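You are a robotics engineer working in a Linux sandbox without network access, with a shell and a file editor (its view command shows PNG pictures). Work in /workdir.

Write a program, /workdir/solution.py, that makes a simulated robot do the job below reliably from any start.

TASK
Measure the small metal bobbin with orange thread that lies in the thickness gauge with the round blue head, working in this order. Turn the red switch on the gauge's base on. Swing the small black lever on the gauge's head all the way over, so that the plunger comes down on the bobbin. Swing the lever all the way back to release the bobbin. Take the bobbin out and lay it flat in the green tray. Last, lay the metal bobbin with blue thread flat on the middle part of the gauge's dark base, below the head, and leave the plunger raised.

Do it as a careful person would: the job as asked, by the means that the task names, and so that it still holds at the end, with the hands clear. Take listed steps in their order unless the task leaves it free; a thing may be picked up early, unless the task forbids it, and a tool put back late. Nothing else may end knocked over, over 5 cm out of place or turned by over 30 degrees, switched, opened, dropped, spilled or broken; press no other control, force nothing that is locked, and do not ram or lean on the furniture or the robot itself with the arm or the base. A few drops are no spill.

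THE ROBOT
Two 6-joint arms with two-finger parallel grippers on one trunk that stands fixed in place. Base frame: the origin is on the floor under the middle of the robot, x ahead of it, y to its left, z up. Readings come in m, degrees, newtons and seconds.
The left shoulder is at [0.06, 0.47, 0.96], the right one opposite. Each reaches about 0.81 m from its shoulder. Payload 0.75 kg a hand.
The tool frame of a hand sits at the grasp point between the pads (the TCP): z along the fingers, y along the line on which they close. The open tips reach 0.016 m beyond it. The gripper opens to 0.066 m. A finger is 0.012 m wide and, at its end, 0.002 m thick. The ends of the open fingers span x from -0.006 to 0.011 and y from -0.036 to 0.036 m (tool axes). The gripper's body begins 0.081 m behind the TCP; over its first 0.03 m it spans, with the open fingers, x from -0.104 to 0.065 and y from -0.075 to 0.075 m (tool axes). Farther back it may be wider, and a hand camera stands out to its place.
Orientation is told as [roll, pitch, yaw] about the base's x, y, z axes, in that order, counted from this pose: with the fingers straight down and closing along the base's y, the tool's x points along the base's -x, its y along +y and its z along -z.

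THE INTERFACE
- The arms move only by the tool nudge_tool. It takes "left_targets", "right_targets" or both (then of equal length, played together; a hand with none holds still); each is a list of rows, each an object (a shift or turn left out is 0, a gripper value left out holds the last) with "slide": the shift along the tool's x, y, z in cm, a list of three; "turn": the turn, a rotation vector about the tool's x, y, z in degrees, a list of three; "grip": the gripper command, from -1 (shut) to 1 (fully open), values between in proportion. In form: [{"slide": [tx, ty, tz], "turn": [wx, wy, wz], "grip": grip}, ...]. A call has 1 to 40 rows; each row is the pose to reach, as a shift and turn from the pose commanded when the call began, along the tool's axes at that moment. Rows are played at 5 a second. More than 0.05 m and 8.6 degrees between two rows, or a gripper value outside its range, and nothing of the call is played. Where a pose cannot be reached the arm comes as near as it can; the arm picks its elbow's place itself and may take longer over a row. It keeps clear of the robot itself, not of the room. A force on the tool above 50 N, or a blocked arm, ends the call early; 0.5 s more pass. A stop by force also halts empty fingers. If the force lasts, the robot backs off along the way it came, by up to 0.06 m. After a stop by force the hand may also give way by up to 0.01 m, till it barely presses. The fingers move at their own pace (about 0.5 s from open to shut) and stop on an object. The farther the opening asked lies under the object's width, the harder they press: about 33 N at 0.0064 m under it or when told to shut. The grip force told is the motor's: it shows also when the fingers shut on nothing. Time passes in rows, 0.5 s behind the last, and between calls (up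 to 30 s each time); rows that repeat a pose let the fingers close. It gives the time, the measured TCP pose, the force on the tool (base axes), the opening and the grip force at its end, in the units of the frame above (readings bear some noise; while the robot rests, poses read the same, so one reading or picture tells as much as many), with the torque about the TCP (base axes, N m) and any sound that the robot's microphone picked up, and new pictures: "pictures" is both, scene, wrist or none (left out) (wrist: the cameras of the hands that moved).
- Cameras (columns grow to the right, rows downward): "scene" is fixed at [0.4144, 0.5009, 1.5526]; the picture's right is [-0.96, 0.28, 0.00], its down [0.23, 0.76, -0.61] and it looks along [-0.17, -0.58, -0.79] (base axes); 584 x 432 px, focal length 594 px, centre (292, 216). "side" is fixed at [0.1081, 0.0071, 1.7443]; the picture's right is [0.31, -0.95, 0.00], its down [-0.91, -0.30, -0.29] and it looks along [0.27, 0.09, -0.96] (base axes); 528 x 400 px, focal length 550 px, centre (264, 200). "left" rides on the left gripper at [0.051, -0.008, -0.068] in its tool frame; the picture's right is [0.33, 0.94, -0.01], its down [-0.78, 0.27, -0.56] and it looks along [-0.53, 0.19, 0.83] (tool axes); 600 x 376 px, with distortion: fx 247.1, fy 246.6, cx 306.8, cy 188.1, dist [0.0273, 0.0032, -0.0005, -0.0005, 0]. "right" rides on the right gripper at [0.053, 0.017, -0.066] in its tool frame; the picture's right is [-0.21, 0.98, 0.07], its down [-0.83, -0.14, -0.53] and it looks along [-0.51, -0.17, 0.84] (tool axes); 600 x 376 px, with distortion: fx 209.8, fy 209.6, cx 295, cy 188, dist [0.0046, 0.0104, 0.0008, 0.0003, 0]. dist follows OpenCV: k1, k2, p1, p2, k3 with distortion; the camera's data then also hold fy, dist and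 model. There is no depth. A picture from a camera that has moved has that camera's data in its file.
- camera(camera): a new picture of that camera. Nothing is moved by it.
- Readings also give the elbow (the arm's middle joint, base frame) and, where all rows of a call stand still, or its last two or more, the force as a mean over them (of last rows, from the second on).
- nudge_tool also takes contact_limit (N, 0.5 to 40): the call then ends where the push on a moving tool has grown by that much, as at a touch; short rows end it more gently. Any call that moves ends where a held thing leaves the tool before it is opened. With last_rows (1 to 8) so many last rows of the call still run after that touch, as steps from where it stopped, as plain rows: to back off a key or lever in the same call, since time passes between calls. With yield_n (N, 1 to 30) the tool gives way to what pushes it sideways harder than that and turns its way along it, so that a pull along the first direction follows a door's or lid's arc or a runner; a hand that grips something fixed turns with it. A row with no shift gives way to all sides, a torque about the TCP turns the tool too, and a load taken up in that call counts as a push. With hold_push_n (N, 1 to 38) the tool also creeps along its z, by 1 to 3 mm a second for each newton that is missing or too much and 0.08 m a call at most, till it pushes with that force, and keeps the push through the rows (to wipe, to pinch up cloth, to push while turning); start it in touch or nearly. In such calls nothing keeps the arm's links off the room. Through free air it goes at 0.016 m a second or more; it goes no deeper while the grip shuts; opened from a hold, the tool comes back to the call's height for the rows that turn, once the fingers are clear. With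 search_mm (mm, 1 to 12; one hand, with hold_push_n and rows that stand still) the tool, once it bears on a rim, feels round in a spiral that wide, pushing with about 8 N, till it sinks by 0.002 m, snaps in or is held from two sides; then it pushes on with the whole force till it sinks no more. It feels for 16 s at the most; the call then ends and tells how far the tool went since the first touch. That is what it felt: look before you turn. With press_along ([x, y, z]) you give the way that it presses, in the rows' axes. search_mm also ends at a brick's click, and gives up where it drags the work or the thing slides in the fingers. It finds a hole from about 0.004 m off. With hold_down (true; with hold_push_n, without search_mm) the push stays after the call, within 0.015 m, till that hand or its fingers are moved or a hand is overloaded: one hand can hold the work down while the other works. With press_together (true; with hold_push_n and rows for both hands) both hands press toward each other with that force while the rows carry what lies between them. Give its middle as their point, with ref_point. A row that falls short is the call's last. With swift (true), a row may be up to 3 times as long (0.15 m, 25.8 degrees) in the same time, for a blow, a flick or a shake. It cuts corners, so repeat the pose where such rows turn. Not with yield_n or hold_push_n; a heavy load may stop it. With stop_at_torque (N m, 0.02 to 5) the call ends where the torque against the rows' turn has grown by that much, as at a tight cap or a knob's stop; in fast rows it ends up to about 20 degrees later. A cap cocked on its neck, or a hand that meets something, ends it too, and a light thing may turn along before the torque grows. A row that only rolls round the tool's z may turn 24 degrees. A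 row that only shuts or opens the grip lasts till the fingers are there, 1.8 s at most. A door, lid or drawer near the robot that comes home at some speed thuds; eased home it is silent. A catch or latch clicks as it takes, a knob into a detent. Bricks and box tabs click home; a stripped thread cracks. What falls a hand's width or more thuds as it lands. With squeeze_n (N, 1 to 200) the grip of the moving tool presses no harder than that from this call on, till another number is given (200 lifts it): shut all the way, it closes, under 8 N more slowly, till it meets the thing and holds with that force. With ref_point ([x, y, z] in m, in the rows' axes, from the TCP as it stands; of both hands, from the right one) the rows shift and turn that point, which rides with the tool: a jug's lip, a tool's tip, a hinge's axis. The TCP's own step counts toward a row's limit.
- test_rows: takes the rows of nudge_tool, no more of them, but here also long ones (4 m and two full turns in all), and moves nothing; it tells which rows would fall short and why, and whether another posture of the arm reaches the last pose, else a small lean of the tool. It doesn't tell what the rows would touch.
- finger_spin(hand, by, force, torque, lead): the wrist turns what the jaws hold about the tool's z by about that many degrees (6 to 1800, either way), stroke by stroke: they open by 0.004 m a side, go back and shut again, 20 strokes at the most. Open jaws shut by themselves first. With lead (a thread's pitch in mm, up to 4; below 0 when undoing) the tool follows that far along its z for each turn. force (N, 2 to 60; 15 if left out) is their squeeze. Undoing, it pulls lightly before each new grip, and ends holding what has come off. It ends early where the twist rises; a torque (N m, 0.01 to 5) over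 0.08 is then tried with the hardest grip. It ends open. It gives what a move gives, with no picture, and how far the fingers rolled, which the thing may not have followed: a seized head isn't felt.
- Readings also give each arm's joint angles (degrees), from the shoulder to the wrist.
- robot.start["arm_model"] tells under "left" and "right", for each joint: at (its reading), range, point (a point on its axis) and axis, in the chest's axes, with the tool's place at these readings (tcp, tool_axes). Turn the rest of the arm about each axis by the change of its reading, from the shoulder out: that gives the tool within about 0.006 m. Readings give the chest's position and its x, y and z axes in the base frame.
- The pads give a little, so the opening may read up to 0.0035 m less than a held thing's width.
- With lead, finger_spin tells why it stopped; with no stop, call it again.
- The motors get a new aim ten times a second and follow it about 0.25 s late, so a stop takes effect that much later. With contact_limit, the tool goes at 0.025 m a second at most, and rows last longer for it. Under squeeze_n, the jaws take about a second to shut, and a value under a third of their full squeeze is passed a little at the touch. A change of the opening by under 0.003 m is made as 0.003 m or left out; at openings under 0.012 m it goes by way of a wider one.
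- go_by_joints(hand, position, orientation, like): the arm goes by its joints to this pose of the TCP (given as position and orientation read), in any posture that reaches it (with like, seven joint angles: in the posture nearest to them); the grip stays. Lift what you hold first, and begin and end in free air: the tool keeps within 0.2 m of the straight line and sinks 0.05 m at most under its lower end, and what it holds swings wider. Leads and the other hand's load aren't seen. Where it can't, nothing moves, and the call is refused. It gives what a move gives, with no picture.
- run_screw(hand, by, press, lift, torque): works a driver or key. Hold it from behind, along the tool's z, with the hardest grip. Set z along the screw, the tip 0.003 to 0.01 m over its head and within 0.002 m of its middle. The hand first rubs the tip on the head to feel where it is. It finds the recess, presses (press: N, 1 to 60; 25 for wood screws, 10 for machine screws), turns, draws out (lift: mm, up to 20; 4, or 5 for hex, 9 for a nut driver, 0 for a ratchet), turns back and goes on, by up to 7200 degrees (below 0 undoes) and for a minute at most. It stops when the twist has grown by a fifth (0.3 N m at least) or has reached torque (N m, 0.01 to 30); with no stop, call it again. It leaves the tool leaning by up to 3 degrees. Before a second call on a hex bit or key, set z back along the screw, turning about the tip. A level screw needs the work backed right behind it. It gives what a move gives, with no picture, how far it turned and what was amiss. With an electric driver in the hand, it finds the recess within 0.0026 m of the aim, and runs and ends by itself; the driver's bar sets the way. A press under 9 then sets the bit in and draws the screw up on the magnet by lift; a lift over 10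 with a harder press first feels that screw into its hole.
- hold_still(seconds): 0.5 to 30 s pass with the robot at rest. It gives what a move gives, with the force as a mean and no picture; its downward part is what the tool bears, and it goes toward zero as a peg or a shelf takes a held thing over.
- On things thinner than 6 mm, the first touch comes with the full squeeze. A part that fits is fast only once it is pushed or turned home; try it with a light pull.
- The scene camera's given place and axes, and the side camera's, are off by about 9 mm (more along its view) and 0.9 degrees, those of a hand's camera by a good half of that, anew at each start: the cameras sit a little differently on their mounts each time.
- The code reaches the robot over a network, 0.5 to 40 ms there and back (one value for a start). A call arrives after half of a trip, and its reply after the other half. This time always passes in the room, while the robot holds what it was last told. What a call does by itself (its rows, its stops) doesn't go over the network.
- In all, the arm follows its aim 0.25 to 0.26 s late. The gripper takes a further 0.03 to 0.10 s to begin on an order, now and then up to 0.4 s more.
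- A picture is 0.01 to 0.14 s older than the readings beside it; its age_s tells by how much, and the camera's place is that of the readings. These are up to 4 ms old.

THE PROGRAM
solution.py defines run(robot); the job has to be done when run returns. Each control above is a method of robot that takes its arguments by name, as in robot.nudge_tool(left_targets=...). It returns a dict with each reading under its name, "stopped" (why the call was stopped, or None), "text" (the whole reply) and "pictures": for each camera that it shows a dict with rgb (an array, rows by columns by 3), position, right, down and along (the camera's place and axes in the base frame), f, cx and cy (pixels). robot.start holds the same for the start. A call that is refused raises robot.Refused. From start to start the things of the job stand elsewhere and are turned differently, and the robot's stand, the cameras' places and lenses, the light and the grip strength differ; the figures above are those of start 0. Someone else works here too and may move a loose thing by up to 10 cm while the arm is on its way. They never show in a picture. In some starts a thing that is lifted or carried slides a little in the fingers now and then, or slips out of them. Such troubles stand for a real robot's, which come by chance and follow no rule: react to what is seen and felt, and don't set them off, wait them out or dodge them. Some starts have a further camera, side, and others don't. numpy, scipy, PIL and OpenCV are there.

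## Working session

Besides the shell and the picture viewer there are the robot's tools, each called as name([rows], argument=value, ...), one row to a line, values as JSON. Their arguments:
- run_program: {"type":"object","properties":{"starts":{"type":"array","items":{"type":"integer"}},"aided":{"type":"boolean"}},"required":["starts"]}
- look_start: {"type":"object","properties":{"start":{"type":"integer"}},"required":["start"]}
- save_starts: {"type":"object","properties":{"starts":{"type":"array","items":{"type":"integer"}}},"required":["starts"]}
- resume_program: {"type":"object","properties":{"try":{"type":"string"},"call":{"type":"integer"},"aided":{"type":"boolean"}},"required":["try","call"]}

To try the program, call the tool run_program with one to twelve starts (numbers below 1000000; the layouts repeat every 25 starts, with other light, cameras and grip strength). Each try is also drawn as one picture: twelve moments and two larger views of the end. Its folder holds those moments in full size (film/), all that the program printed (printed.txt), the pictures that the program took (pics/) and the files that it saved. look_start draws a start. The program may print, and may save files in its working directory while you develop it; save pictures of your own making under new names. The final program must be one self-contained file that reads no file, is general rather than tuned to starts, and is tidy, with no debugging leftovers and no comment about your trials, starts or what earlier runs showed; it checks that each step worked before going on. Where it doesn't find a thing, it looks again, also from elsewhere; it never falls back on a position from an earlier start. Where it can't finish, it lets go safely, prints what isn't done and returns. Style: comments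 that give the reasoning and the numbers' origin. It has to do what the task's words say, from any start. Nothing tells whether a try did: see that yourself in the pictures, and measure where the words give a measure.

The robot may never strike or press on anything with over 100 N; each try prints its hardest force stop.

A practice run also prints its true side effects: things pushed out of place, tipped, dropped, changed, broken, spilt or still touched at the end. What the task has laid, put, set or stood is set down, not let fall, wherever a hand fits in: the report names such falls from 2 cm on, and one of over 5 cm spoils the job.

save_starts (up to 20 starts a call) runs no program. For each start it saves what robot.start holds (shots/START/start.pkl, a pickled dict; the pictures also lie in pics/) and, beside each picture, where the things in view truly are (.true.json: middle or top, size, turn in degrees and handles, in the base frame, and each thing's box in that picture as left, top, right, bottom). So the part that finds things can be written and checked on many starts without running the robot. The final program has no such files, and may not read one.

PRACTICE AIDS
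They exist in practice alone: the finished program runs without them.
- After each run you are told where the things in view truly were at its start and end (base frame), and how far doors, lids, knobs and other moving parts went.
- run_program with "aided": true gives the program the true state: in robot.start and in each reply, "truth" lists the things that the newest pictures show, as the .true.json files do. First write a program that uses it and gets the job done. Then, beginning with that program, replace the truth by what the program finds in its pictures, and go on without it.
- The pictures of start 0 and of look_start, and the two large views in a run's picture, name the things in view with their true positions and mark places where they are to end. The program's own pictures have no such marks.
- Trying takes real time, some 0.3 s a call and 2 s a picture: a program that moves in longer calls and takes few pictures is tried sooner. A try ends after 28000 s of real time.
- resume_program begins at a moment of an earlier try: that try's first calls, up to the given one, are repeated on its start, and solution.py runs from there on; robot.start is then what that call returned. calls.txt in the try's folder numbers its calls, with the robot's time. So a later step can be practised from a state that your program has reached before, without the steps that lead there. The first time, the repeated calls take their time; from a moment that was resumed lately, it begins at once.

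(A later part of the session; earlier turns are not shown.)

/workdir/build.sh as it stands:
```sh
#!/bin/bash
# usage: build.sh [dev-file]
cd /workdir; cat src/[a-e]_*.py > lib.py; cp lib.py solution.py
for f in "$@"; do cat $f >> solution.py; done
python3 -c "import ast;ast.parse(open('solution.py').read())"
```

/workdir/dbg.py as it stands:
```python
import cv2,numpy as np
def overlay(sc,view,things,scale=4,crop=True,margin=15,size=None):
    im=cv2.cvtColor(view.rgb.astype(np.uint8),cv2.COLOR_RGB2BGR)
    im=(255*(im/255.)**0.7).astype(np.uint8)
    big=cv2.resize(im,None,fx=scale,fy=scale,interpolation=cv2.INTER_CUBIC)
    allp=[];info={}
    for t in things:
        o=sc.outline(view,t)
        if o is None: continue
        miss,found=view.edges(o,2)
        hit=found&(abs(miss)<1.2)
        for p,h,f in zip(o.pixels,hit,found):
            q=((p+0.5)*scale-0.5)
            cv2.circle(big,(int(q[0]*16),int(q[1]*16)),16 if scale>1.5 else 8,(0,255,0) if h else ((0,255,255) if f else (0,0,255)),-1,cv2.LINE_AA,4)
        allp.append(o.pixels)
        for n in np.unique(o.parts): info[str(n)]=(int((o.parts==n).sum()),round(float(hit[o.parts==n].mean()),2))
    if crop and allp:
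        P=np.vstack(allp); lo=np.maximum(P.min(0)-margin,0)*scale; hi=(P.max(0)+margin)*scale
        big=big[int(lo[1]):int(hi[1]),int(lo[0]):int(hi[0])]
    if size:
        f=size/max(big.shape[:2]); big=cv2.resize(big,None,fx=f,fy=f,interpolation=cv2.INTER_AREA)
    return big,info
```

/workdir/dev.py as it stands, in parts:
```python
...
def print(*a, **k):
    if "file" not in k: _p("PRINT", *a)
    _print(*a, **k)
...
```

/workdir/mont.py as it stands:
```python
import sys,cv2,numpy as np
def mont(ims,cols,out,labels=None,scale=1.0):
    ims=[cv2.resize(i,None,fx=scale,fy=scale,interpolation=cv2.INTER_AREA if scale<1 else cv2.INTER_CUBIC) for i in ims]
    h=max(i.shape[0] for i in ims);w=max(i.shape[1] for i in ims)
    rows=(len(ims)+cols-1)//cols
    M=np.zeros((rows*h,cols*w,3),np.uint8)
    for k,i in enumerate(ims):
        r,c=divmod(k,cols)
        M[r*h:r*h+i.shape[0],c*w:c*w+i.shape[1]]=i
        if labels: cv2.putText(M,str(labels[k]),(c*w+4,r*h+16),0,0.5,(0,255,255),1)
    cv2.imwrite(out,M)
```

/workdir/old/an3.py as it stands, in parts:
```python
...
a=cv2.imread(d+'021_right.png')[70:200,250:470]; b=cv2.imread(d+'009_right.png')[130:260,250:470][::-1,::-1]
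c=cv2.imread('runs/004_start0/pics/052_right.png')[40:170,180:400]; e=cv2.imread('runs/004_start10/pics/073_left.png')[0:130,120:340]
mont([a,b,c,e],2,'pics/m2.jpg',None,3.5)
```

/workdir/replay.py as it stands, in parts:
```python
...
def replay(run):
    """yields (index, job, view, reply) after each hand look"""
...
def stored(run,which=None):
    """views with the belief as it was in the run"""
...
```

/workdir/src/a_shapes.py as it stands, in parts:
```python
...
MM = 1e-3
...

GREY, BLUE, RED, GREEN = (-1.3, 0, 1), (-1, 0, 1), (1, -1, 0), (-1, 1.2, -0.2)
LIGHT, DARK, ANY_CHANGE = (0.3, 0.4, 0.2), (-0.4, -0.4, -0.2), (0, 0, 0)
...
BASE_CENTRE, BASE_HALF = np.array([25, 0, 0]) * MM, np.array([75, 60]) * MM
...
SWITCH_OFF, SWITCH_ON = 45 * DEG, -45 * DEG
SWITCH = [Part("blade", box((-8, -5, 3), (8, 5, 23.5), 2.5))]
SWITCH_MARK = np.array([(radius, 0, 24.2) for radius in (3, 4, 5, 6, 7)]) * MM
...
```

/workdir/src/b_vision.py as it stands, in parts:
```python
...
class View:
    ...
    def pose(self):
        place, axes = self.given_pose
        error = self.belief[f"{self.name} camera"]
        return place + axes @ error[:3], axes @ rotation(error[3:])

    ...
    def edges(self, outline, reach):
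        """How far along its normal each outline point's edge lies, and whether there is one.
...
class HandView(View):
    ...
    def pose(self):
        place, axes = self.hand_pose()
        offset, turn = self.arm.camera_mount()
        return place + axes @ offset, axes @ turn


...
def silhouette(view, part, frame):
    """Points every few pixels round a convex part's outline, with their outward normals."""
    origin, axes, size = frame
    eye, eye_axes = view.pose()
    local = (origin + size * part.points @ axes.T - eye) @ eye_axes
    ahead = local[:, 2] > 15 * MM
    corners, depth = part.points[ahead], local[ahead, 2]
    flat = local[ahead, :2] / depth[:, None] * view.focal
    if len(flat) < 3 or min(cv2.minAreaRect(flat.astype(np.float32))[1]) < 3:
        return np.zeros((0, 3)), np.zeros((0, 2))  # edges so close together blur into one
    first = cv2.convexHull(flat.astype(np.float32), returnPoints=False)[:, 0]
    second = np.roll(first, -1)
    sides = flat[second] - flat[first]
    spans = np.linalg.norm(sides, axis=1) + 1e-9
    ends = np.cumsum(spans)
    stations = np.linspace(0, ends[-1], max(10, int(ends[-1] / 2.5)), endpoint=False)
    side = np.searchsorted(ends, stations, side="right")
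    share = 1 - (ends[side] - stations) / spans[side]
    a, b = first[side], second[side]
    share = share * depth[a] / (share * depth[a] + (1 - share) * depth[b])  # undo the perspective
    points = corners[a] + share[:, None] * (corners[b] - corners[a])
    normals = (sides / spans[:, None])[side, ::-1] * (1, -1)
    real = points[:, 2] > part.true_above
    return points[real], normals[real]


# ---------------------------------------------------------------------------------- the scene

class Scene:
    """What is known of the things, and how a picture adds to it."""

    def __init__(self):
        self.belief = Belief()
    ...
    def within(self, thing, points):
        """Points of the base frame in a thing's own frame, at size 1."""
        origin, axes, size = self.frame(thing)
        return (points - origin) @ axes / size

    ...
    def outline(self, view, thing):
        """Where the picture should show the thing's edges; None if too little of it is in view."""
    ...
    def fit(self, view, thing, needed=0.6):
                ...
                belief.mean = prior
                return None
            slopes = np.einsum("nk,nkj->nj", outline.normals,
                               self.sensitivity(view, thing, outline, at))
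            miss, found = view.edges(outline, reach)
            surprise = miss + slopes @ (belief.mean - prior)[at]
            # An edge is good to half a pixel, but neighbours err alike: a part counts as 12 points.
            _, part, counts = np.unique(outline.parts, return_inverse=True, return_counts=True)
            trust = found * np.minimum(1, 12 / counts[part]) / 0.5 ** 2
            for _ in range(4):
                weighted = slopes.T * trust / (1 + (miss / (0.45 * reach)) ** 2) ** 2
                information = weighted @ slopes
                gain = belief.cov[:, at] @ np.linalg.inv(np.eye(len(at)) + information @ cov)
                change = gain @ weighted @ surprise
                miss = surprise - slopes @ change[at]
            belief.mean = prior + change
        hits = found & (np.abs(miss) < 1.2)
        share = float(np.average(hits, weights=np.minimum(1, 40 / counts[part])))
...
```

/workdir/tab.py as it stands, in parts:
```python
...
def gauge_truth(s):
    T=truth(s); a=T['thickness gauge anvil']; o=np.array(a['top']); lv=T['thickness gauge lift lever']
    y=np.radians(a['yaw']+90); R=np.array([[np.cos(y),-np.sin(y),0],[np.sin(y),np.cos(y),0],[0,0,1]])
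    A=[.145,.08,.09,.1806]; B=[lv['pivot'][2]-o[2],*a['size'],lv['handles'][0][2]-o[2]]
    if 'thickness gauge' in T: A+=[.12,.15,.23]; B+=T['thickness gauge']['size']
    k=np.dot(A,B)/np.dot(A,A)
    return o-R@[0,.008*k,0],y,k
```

View /workdir/pics/m1.jpg

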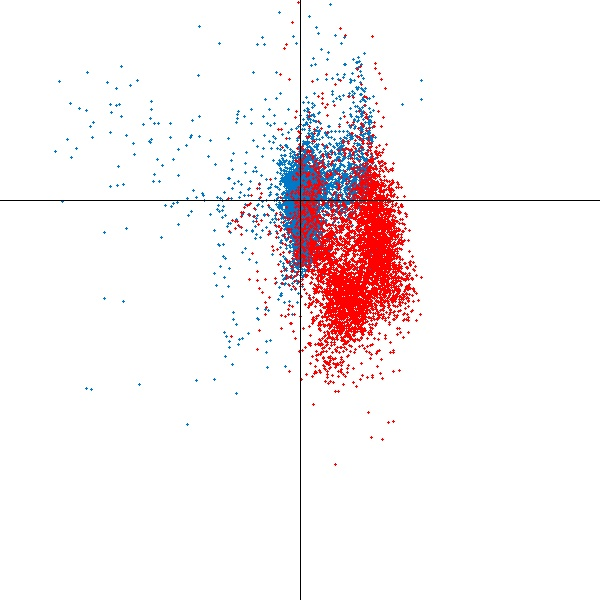

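```bash
cd /workdir && export OMP_NUM_THREADS=1 && cat > ov.py <<'EOF'
from replay import *
ims=[];lab=[]
things=sys.argv[3].split(',')
for i,j,v,rep in stored(sys.argv[1],eval(sys.argv[2])):
    im,info=overlay(j.scene,v,[t for t in things if t=='fingers' or t in j.scene.belief.index],4,len(sys.argv)<=4,25,600); ims.append(im); lab.append(i); print(i,info)
mont(ims,3,'pics/m1.jpg',lab)
EOF
python3 ov.py 006_start5 '[10,16,18,30,34,39]' gauge
```

```text
10 {'base': (81, 0.04), 'collar': (6, 0.17)}
16 {'base': (79, 0.66), 'collar': (6, 0.33)}
18 {'base': (91, 0.71), 'collar': (4, 0.25)}
30 {'base': (81, 0.04)}
34 {'base': (50, 0.3), 'display': (33, 0.12), 'head': (63, 0.13)}
39 {'base': (75, 0.17), 'display': (42, 0.76), 'head': (33, 0.48)}
```

View /workdir/pics/m1.jpg

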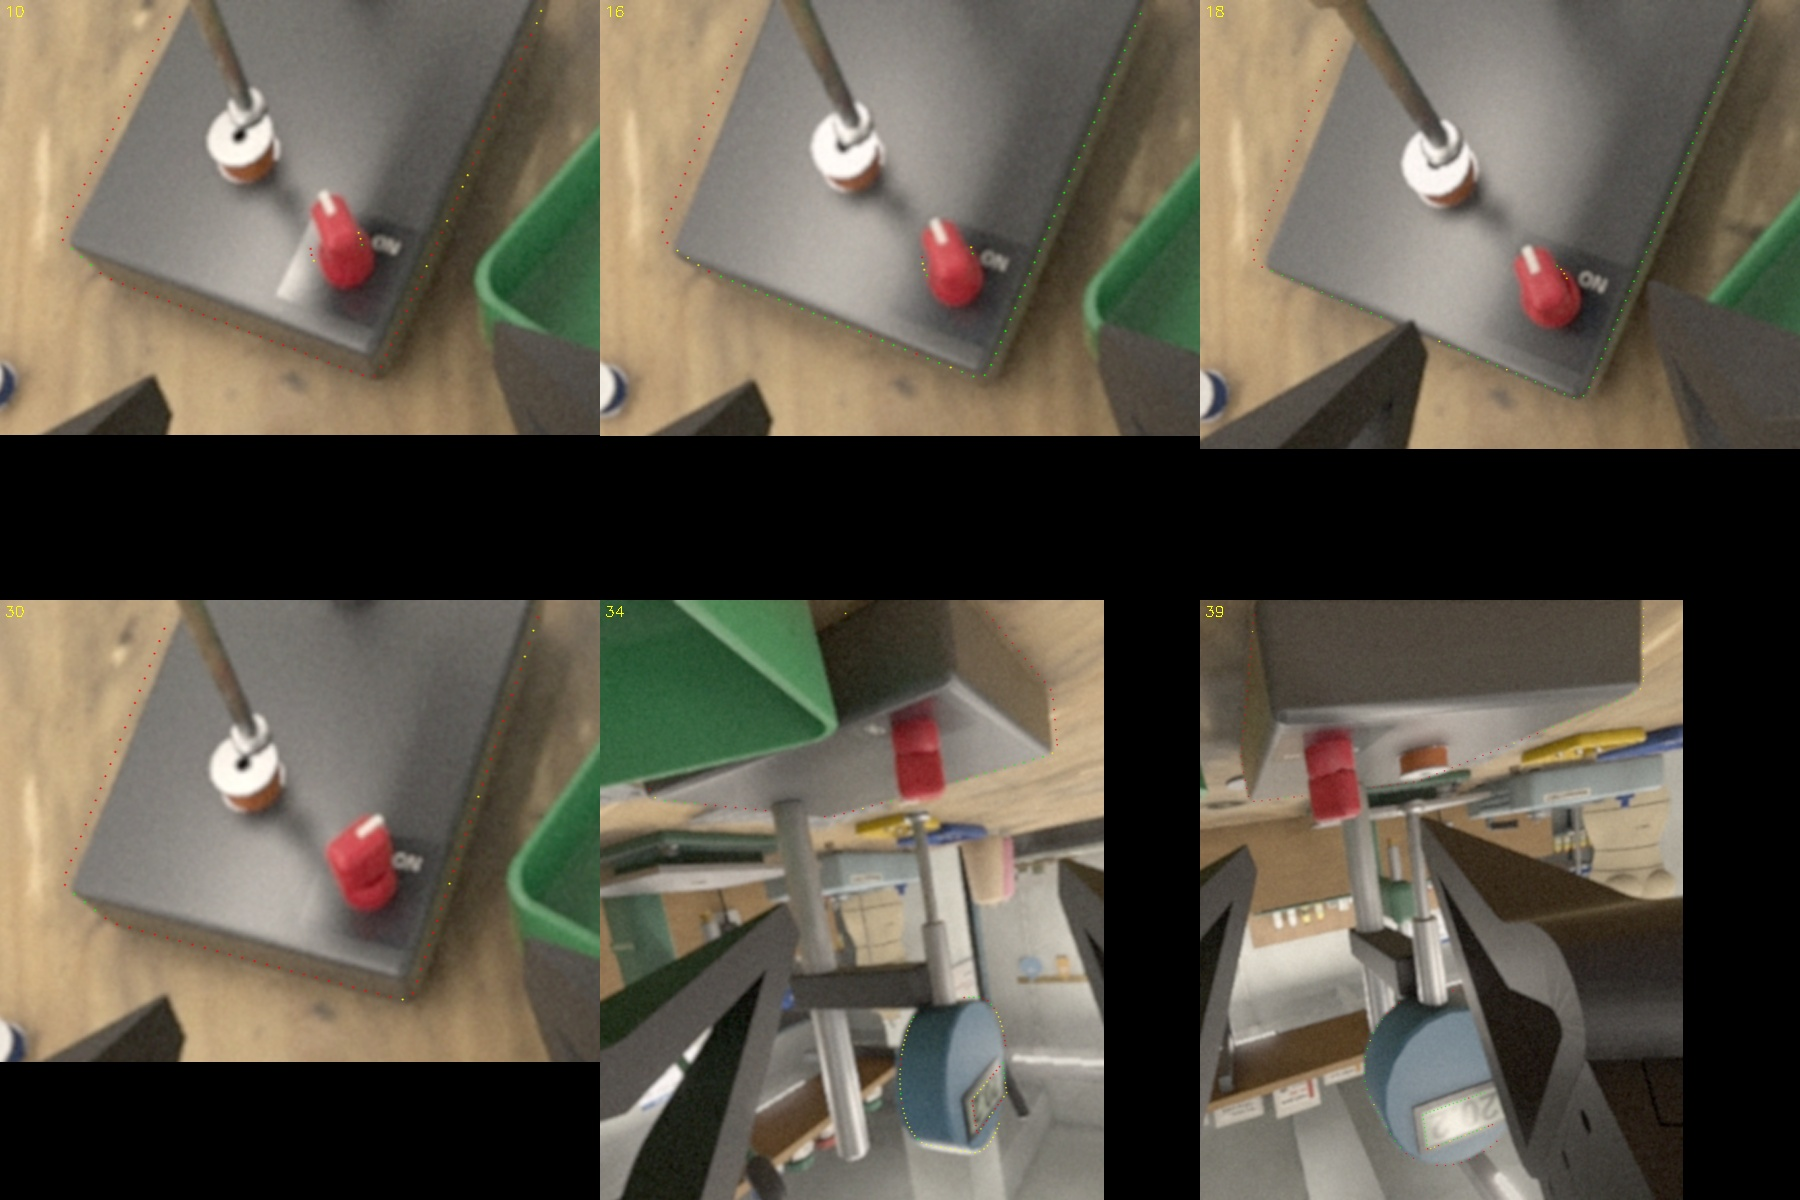

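```bash
cd /workdir && export OMP_NUM_THREADS=1 && python3 - <<'EOF'
p='src/b_vision.py'; s=open(p).read()
s=s.replace('''    real = points[:, 2] > part.true_above
    return''','''    real = points[:, 2] > part.true_above
    if part.name == "base":
        # Seen at a glancing angle, a side of the base mirrors the bench, so that the edge that
        # shows is not the side's foot but its top.
        sight, outward = (eye - origin) @ axes / size - points, points - BASE_CENTRE
        wall = np.arange(len(points)), (np.abs(outward[:, :2]) - BASE_HALF).argmax(axis=1)
        glancing = (sight * np.sign(outward))[wall] < GLANCE * np.linalg.norm(sight, axis=1)
        points[glancing & (points[:, 2] < -26 * MM), 2] = TOPZ * MM
        real = ~glancing | (points[:, 2] > -4 * MM)
    return''')
s=s.replace('''            trust = found * np.minimum(1, 12 / counts[part]) / 0.5 ** 2
''','''            # The tray's shape is known less well than the others.
            trust = found * np.minimum(1, 12 / counts[part]) / (2 if thing == "tray" else 0.5) ** 2
''')
open(p,'w').write(s)
p='src/a_shapes.py'; s=open(p).read()
s=s.replace('GREY, BLUE, RED, GREEN = (-1.3, 0, 1)','GLANCE,TOPZ=.33,-3\nGREY, BLUE, RED, GREEN = (-1.8, 0, 1.3)')
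s=s.replace('(8, 5, 23.5), 2.5))]','(8, 5, 23.5), 2.5), RED, true_above=11)]')
open(p,'w').write(s)
EOF
./build.sh; cat > t_cue.py <<'EOF'
from replay import *
rows=[]
for run in ('004_start0','004_start6','004_start10','004_start22','006_start5'):
    sh=[]
    for i,j,v,rep in replay(run):
        sc=j.scene; o=sc.outline(v,'gauge')
        if o is None: continue
        miss,found=v.edges(o,3); sh.append(round(float((found&(abs(miss)<1.2)).mean()),2))
        if 'gauge' not in v.seen: continue
        eye=sc.within('gauge',v.pose()[0]); sight=eye-o.points; out=o.points-BASE_CENTRE; wall=np.arange(len(out)),(abs(out[:,:2])-BASE_HALF).argmax(1)
        d=np.linalg.norm(sight,axis=1); fc=(sight*np.sign(out))[wall]/d
        m=o.parts=='base'
        rows.append(np.c_[fc,o.points[:,2]/MM,found,miss,miss*d/v.focal[0]/MM][m])
    print(run,sh,round(sc.size,4))
R_=np.vstack(rows)
for nm,sel in (('top',R_[:,1]>-4),('foot',R_[:,1]<-26)):
  for a,b in zip([-1,-.6,-.3,0,.1,.2,.27,.33,.4,.5,.7],[-.6,-.3,0,.1,.2,.27,.33,.4,.5,.7,1]):
    r=R_[sel&(R_[:,0]>=a)&(R_[:,0]<b)]
    if len(r)>10: f=r[r[:,2]>0]; print(nm,a,b,len(r),r[:,2].mean().round(2),'px',np.percentile(f[:,3],[16,50,84]),'mm',np.median(f[:,4]).round(2))
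EOF
python3 t_cue.py; python3 -c "
from tab import *
print([round(gauge_truth(s)[2],4) for s in (0,6,10,22,5)])"
```

```text
004_start0 [0.95, 0.97, 0.85, 0.83, 0.89, 0.95, 0.81, 0.94, 0.88, 0.91, 0.95, 0.99, 0.96, 0.91, 0.96, 0.92, 0.98, 0.86, 0.9, 0.93, 0.92, 0.96, 0.91, 0.99, 0.94, 0.99, 0.98, 0.99] 0.9238
004_start6 [0.82, 0.8, 0.83, 0.83, 0.89, 0.77, 0.86, 0.99, 0.98, 0.89, 0.95, 0.96, 0.99, 0.99, 0.92, 0.89, 0.87, 0.81, 0.88, 0.92, 0.95, 0.95, 0.92, 0.98, 0.85, 0.96, 0.99, 0.92] 1.044
004_start10 [0.96, 0.88, 0.82, 0.88, 0.91, 0.89, 0.97, 0.93, 0.97, 0.99, 1.0, 0.99, 0.96, 0.97] 0.9461
004_start22 [0.97, 0.86, 0.99, 0.88, 0.91, 0.96, 0.97, 0.99, 0.92, 0.99, 0.87, 0.82, 0.99, 0.99] 0.9638
006_start5 [0.91, 0.96, 0.82, 0.91, 0.89, 0.95, 1.0, 0.88, 0.81, 0.33, 0.73, 0.65] 1.0485
top -1 -0.6 885 0.85 px [-0.32 -0.09  0.12] mm -0.13
top -0.6 -0.3 560 0.92 px [-0.21 -0.01  0.2 ] mm -0.01
top -0.3 0 1138 0.94 px [-0.25  0.01  0.24] mm 0.02
top 0 0.1 233 0.96 px [-0.1   0.08  0.38] mm 0.08
top 0.1 0.2 294 0.89 px [-0.26  0.02  0.4 ] mm 0.01
top 0.2 0.27 387 0.77 px [-0.89 -0.18  0.87] mm -0.17
top 0.27 0.33 147 0.53 px [-0.59  0.31  2.1 ] mm 0.32
top 0.33 0.4 60 0.27 px [-0.49  0.45  2.83] mm 0.47
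top 0.5 0.7 11 1.0 px [-0.41 -0.25 -0.01] mm -0.28
foot 0.33 0.4 187 0.98 px [-0.1   0.05  0.27] mm 0.06
foot 0.4 0.5 249 1.0 px [-0.11  0.04  0.13] mm 0.05
foot 0.5 0.7 678 1.0 px [-0.1   0.02  0.12] mm 0.02
foot 0.7 1 199 1.0 px [-0.08  0.03  0.11] mm 0.03
[np.float64(0.9253), np.float64(1.0471), np.float64(0.9583), np.float64(0.967), np.float64(1.0511)]
```

```bash
cd /workdir && ls && wc -l src/*.py dev.py && cat build.sh && cat src/a_shapes.py
```

```text
build.sh
cal2.py
cal3.py
dbg.py
dev.py
lib.py
mkset.py
mont.py
old
ov.py
pics
pv.py
replay.py
runs
shots
solution.py
src
start0
t_bob.py
t_cue.py
t_find.py
t_hand.py
t_ov.py
t_plan.py
tab.py
  232 src/a_shapes.py
  615 src/b_vision.py
  316 src/c_arm.py
  261 src/d_plan.py
  365 src/e_job.py
   59 dev.py
 1848 total
#!/bin/bash
# usage: build.sh [dev-file]
cd /workdir; cat src/[a-e]_*.py > lib.py; cp lib.py solution.py
for f in "$@"; do cat $f >> solution.py; done
python3 -c "import ast;ast.parse(open('solution.py').read())"
"""Measure a bobbin in the thickness gauge, put it in the tray and load the next one.

The arms lie millimetres and degrees from where they are read, while the parts are only a
centimetre across. So the program keeps one Kalman filter over the places of the things and the
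errors of the arms and cameras, and feeds it with the outlines of the things in each picture.
Every step picks the arm and hand attitude with the most room, looks from close by, acts, and
looks again to see that it worked.

Lengths are in metres and angles in radians; shapes are written in millimetres.
"""
import itertools
from collections import namedtuple
from functools import cache, partial

import cv2
import numpy as np
from scipy.spatial import ConvexHull
from scipy.spatial.transform import Rotation

MM = 1e-3
DEG = np.pi / 180
UP = np.array([0.0, 0.0, 1.0])
FINGERS_DOWN = np.diag([-1.0, 1.0, -1.0])  # the tool's axes at roll = pitch = yaw = 0


class Setback(Exception):
    """An attempt did not go as planned; the step may look again and start over."""


# ---------------------------------------------------------------------------------- geometry

def rot_x(angle):
    c, s = np.cos(angle), np.sin(angle)
    return np.array([[1, 0, 0], [0, c, -s], [0, s, c]])


def rot_y(angle):
    c, s = np.cos(angle), np.sin(angle)
    return np.array([[c, 0, s], [0, 1, 0], [-s, 0, c]])


def rot_z(angle):
    c, s = np.cos(angle), np.sin(angle)
    return np.array([[c, -s, 0], [s, c, 0], [0, 0, 1]])


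def rotation(vector):
    return cv2.Rodrigues(np.array(vector, float))[0]


def rotation_vector(matrix):
    return Rotation.from_matrix(matrix).as_rotvec()


def length(vector):
    return float(np.linalg.norm(vector))


def attitude(heading, tilt, roll=np.pi):
    """Tool axes for fingers that lean from straight down by `tilt` and point toward `heading`.

    Rolled by half a turn, the hand has its camera on top, looking down on the work.
    """
    return rot_z(heading) @ rot_y(-tilt) @ FINGERS_DOWN @ rot_z(roll)


def box(low, high, radius=0.0):
    """Corner points of a box, its edges rounded by `radius`."""
    signs = np.array(list(itertools.product((-1, 1), repeat=3)))
    corners = np.where(signs < 0, np.add(low, radius), np.subtract(high, radius))
    if not radius:
        return corners
    fan = np.array(list(itertools.product((0.0, 1.0), repeat=3))[1:])
    fan /= np.linalg.norm(fan, axis=1, keepdims=True)
    return (corners[:, None] + radius * signs[:, None] * fan).reshape(-1, 3)


def rings(x, y, radius, *heights, sides=24):
    """Level circles round (x, y): one height makes a disc, two make a cylinder."""
    turn = np.linspace(0, 2 * np.pi, sides, endpoint=False)
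    circle = np.c_[x + radius * np.cos(turn), y + radius * np.sin(turn)]
    return np.vstack([np.c_[circle, np.full(sides, height)] for height in heights])


def box_skin(low, high, spacing):
    """A grid of points over the faces of a box."""
    ticks = [np.linspace(a, b, int(np.ceil((b - a) / spacing)) + 1) for a, b in zip(low, high)]
    grid = np.array(list(itertools.product(*ticks)))
    return grid[np.any((grid == low) | (grid == high), axis=1)]


# ------------------------------------------------------------------------------------ shapes

class Part:
    """A convex piece of a thing.

    cue: weights on log(red, green, blue) whose sum is higher inside its outline than outside;
         ratios of colours hold up under any brightness. A part with no cue is not looked for.
    painted_on: for a flat mark, the name of the part that carries it.
    true_above: the outline is the real one only above this z (mm).
    """

    def __init__(self, name, points, cue=None, painted_on=None, true_above=-np.inf):
        self.name = name
        self.points = np.asarray(points, float) * MM
        self.cue = cue
        self.painted_on = painted_on
        self.true_above = true_above * MM
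        self.planes = None
        if painted_on is None:
            self.planes = np.unique(ConvexHull(self.points).equations.round(6), axis=0)


GLANCE,TOPZ=.33,-3
GREY, BLUE, RED, GREEN = (-1.8, 0, 1.3), (-1, 0, 1), (1, -1, 0), (-1, 1.2, -0.2)
LIGHT, DARK, ANY_CHANGE = (0.3, 0.4, 0.2), (-0.4, -0.4, -0.2), (0, 0, 0)

# The shapes were measured by fitting outlines to hand-camera pictures. All things scale with the
# workplace, by a size factor near 1 that the filter estimates. The gauge's frame has its origin
# on top of the base under the plunger, x toward the column, y toward the lever and z up.
BENCH_LEVEL = -30 * MM
HEAD_CENTRE = np.array([0, 0, 145.3]) * MM
BASE_CENTRE, BASE_HALF = np.array([25, 0, 0]) * MM, np.array([75, 60]) * MM
GAUGE = [
    Part("base", box((-50, -60, -30), (100, 60, 0), 3.5), GREY),
    Part("head", rings(0, 145.3, 35.9, -11.7, 11.6, sides=40)[:, [2, 0, 1]], BLUE),
    Part("bezel", box((-15, -23, 146), (-11, 23, 168.5))),
    Part("display", box((-15, -20.2, 149.1), (-15, 20.2, 165.4)), LIGHT, painted_on="bezel"),
    Part("column", rings(75.3, 0, 8.9, 0, 200, sides=16)),
    Part("bracket", box((8, -11, 94), (90, 11, 122))),
    Part("stem", rings(0, 0, 4.5, 70, 112, sides=8)),
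    Part("plunger", rings(0, 0, 2.7, 20, 70, sides=8)),
    Part("shoe", rings(0, 0, 5.5, 19.8, 23, sides=12)),
    Part("collar", rings(-25, -40, 7.7, 0, 7.8, sides=16), RED),
]

# The job's things stand on the strip of bench between its front edge and the gauge's back.
# Behind that, other people's tools stand ever higher, and the hands keep out.
STRIP_FRONT, STRIP_BACK = -200 * MM, 160 * MM
BENCH = [Part("bench", box((-200, -1500, -100), (900, 1500, -30))),
         Part("low tools", box((150, -1500, -30), (900, 1500, 50))),
         Part("high tools", box((240, -1500, -30), (900, 1500, 450)))]

# The switch is a blade on the collar; its white mark points at OFF or, a quarter turn clockwise,
# at ON. Angles count from the gauge's x.
SWITCH_PIVOT = np.array([-25, -40, 0]) * MM
SWITCH_OFF, SWITCH_ON = 45 * DEG, -45 * DEG
SWITCH = [Part("blade", box((-8, -5, 3), (8, 5, 23.5), 2.5), RED, true_above=11)]
SWITCH_MARK = np.array([(radius, 0, 24.2) for radius in (3, 4, 5, 6, 7)]) * MM

# The lever turns about the gauge's y: level and pointing to the front it lets the plunger down.
LEVER_PIVOT = np.array([0, 46.2, 145]) * MM
LEVER_LENGTH, LEVER_THICKNESS = 49.5 * MM, 6.4 * MM
LEVER_OVER, LEVER_BACK = 0.0, 70 * DEG
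LEVER = [Part("lever", box((-49.5, -3.6, -3.2), (0, 3.6, 3.2), 1.5), DARK)]

# The tray's frame is on the bench under its middle. Its outline is that of a solid block, but a
# hand or a line of sight meets only its walls and floor.
TRAY_FLOOR, TRAY_HEIGHT = 4 * MM, 40 * MM
TRAY_INSIDE = np.array([64.5, 94.5]) * MM
TRAY = [
    Part("wall", np.vstack([rings(x, y, radius, height, sides=16)
                            for x in np.linspace(-61, 61, 4) for y in np.linspace(-91, 91, 5)
                            for radius, height in ((5.2, 1.5), (8.1, 39.6))]),
         GREEN, painted_on="floor"),
    Part("floor", box((-66, -96, 0), (66, 96, 4))),
] + [Part("wall", box(low, high)) for low, high in [
    ((-70, -100, 0), (-64, 100, 40)), ((64, -100, 0), (70, 100, 40)),
    ((-70, -100, 0), (70, -94, 40)), ((-70, 94, 0), (70, 100, 40))]]

# A bobbin's frame is at its middle, z along its bore. The flange mirrors the lamps and may look
# anything from white to dark grey; the bore is always darker.
BOBBIN_RADIUS, BOBBIN_HEIGHT = 10.3 * MM, 9.2 * MM


def bobbin_parts(name):
    return [Part(name, rings(0, 0, 10.3, -4.6, 4.6, sides=16)),
            Part("flange", rings(0, 0, 10.3, 4.6), ANY_CHANGE, painted_on=name),
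            Part("bore", rings(0, 0, 2.9, 4.6), DARK, painted_on=name)]


# All hand poses in this program are those of the middle between the fingers' ends, which lies
# here in the tool's frame. A finger's end is an edge 10 mm long.
TIP = np.array([3, 0, 15]) * MM
TIP_HALF_WIDTH = 5 * MM


def finger_section(opening, side, back):
    """Corners (mm from the tip) of a finger's cross-section `back` mm behind its end.

    The fingers are wedges up to 62 mm from the end, and toe in, so that they pinch with the ends.
    """
    taper = min(back, 62)
    return np.array([[x, side * (opening / MM / 2 + y), -back]
                     for x in (4.9 + 0.207 * taper, -4.9 - 0.356 * taper)
                     for y in (-0.08 + 0.098 * taper, 1.98 + 0.428 * taper)])


def finger_parts(opening):
    """The fingers as their own camera sees them: wedges, and a bulge from 36 mm back."""
    parts = []
    for side in (1, -1):
        end, neck, root = (finger_section(opening, side, back) for back in (0, 36, 62))
        parts.append(Part(f"finger {side}", np.vstack([end, root]), DARK, true_above=-33))
        parts.append(Part("bulge", np.vstack([neck + (2, 0, 0), root + (12, 0, 0)])))
    return parts


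@cache
def finger_skin(opening):
    """Points on both fingers, densest near the ends, where they pass the plunger."""
    points = []
    for side in (1, -1):
        for back in (0, 3, 6, 9, 12, 15, 19, 23, 28, 34, 41, 50, 62, 78):
            a, b, c, d = finger_section(opening, side, back)
            points += [a, b, c, d, (a + b) / 2, (c + d) / 2, (a + c) / 2, (b + d) / 2]
    return np.array(points) * MM


# The rest of the hand, after the data sheet and pictures: finger rail, wrist, and the housing
# that stands out on the side away from the hand camera.
HAND_SKIN = np.vstack([
    box_skin((-28, -75, -105), (32, 75, -81), 14),
    box_skin((-32, -32, -220), (45, 32, -105), 24),
    box_skin((-60, -12, -140), (-32, 12, -112), 15),
    box_skin((-21, -21, -20), (21, 21, 12), 14) @ rot_y(25 * DEG).T + (-80, 0, -103),
]) * MM - TIP
CAMERA_SKIN = box_skin((-11, -11, -24), (11, 11, 0), 8) * MM  # in the camera's axes

# The robot's own deck and the two shoulder mounts on it, in the base frame, with 15 mm to spare.
ROBOT = [Part("deck", box((-300, -615, 775), (185, 615, 848)))] + [
    Part("mount", rings(60, y, 90, 833, 990, sides=8)) for y in (-470, 470)]
```

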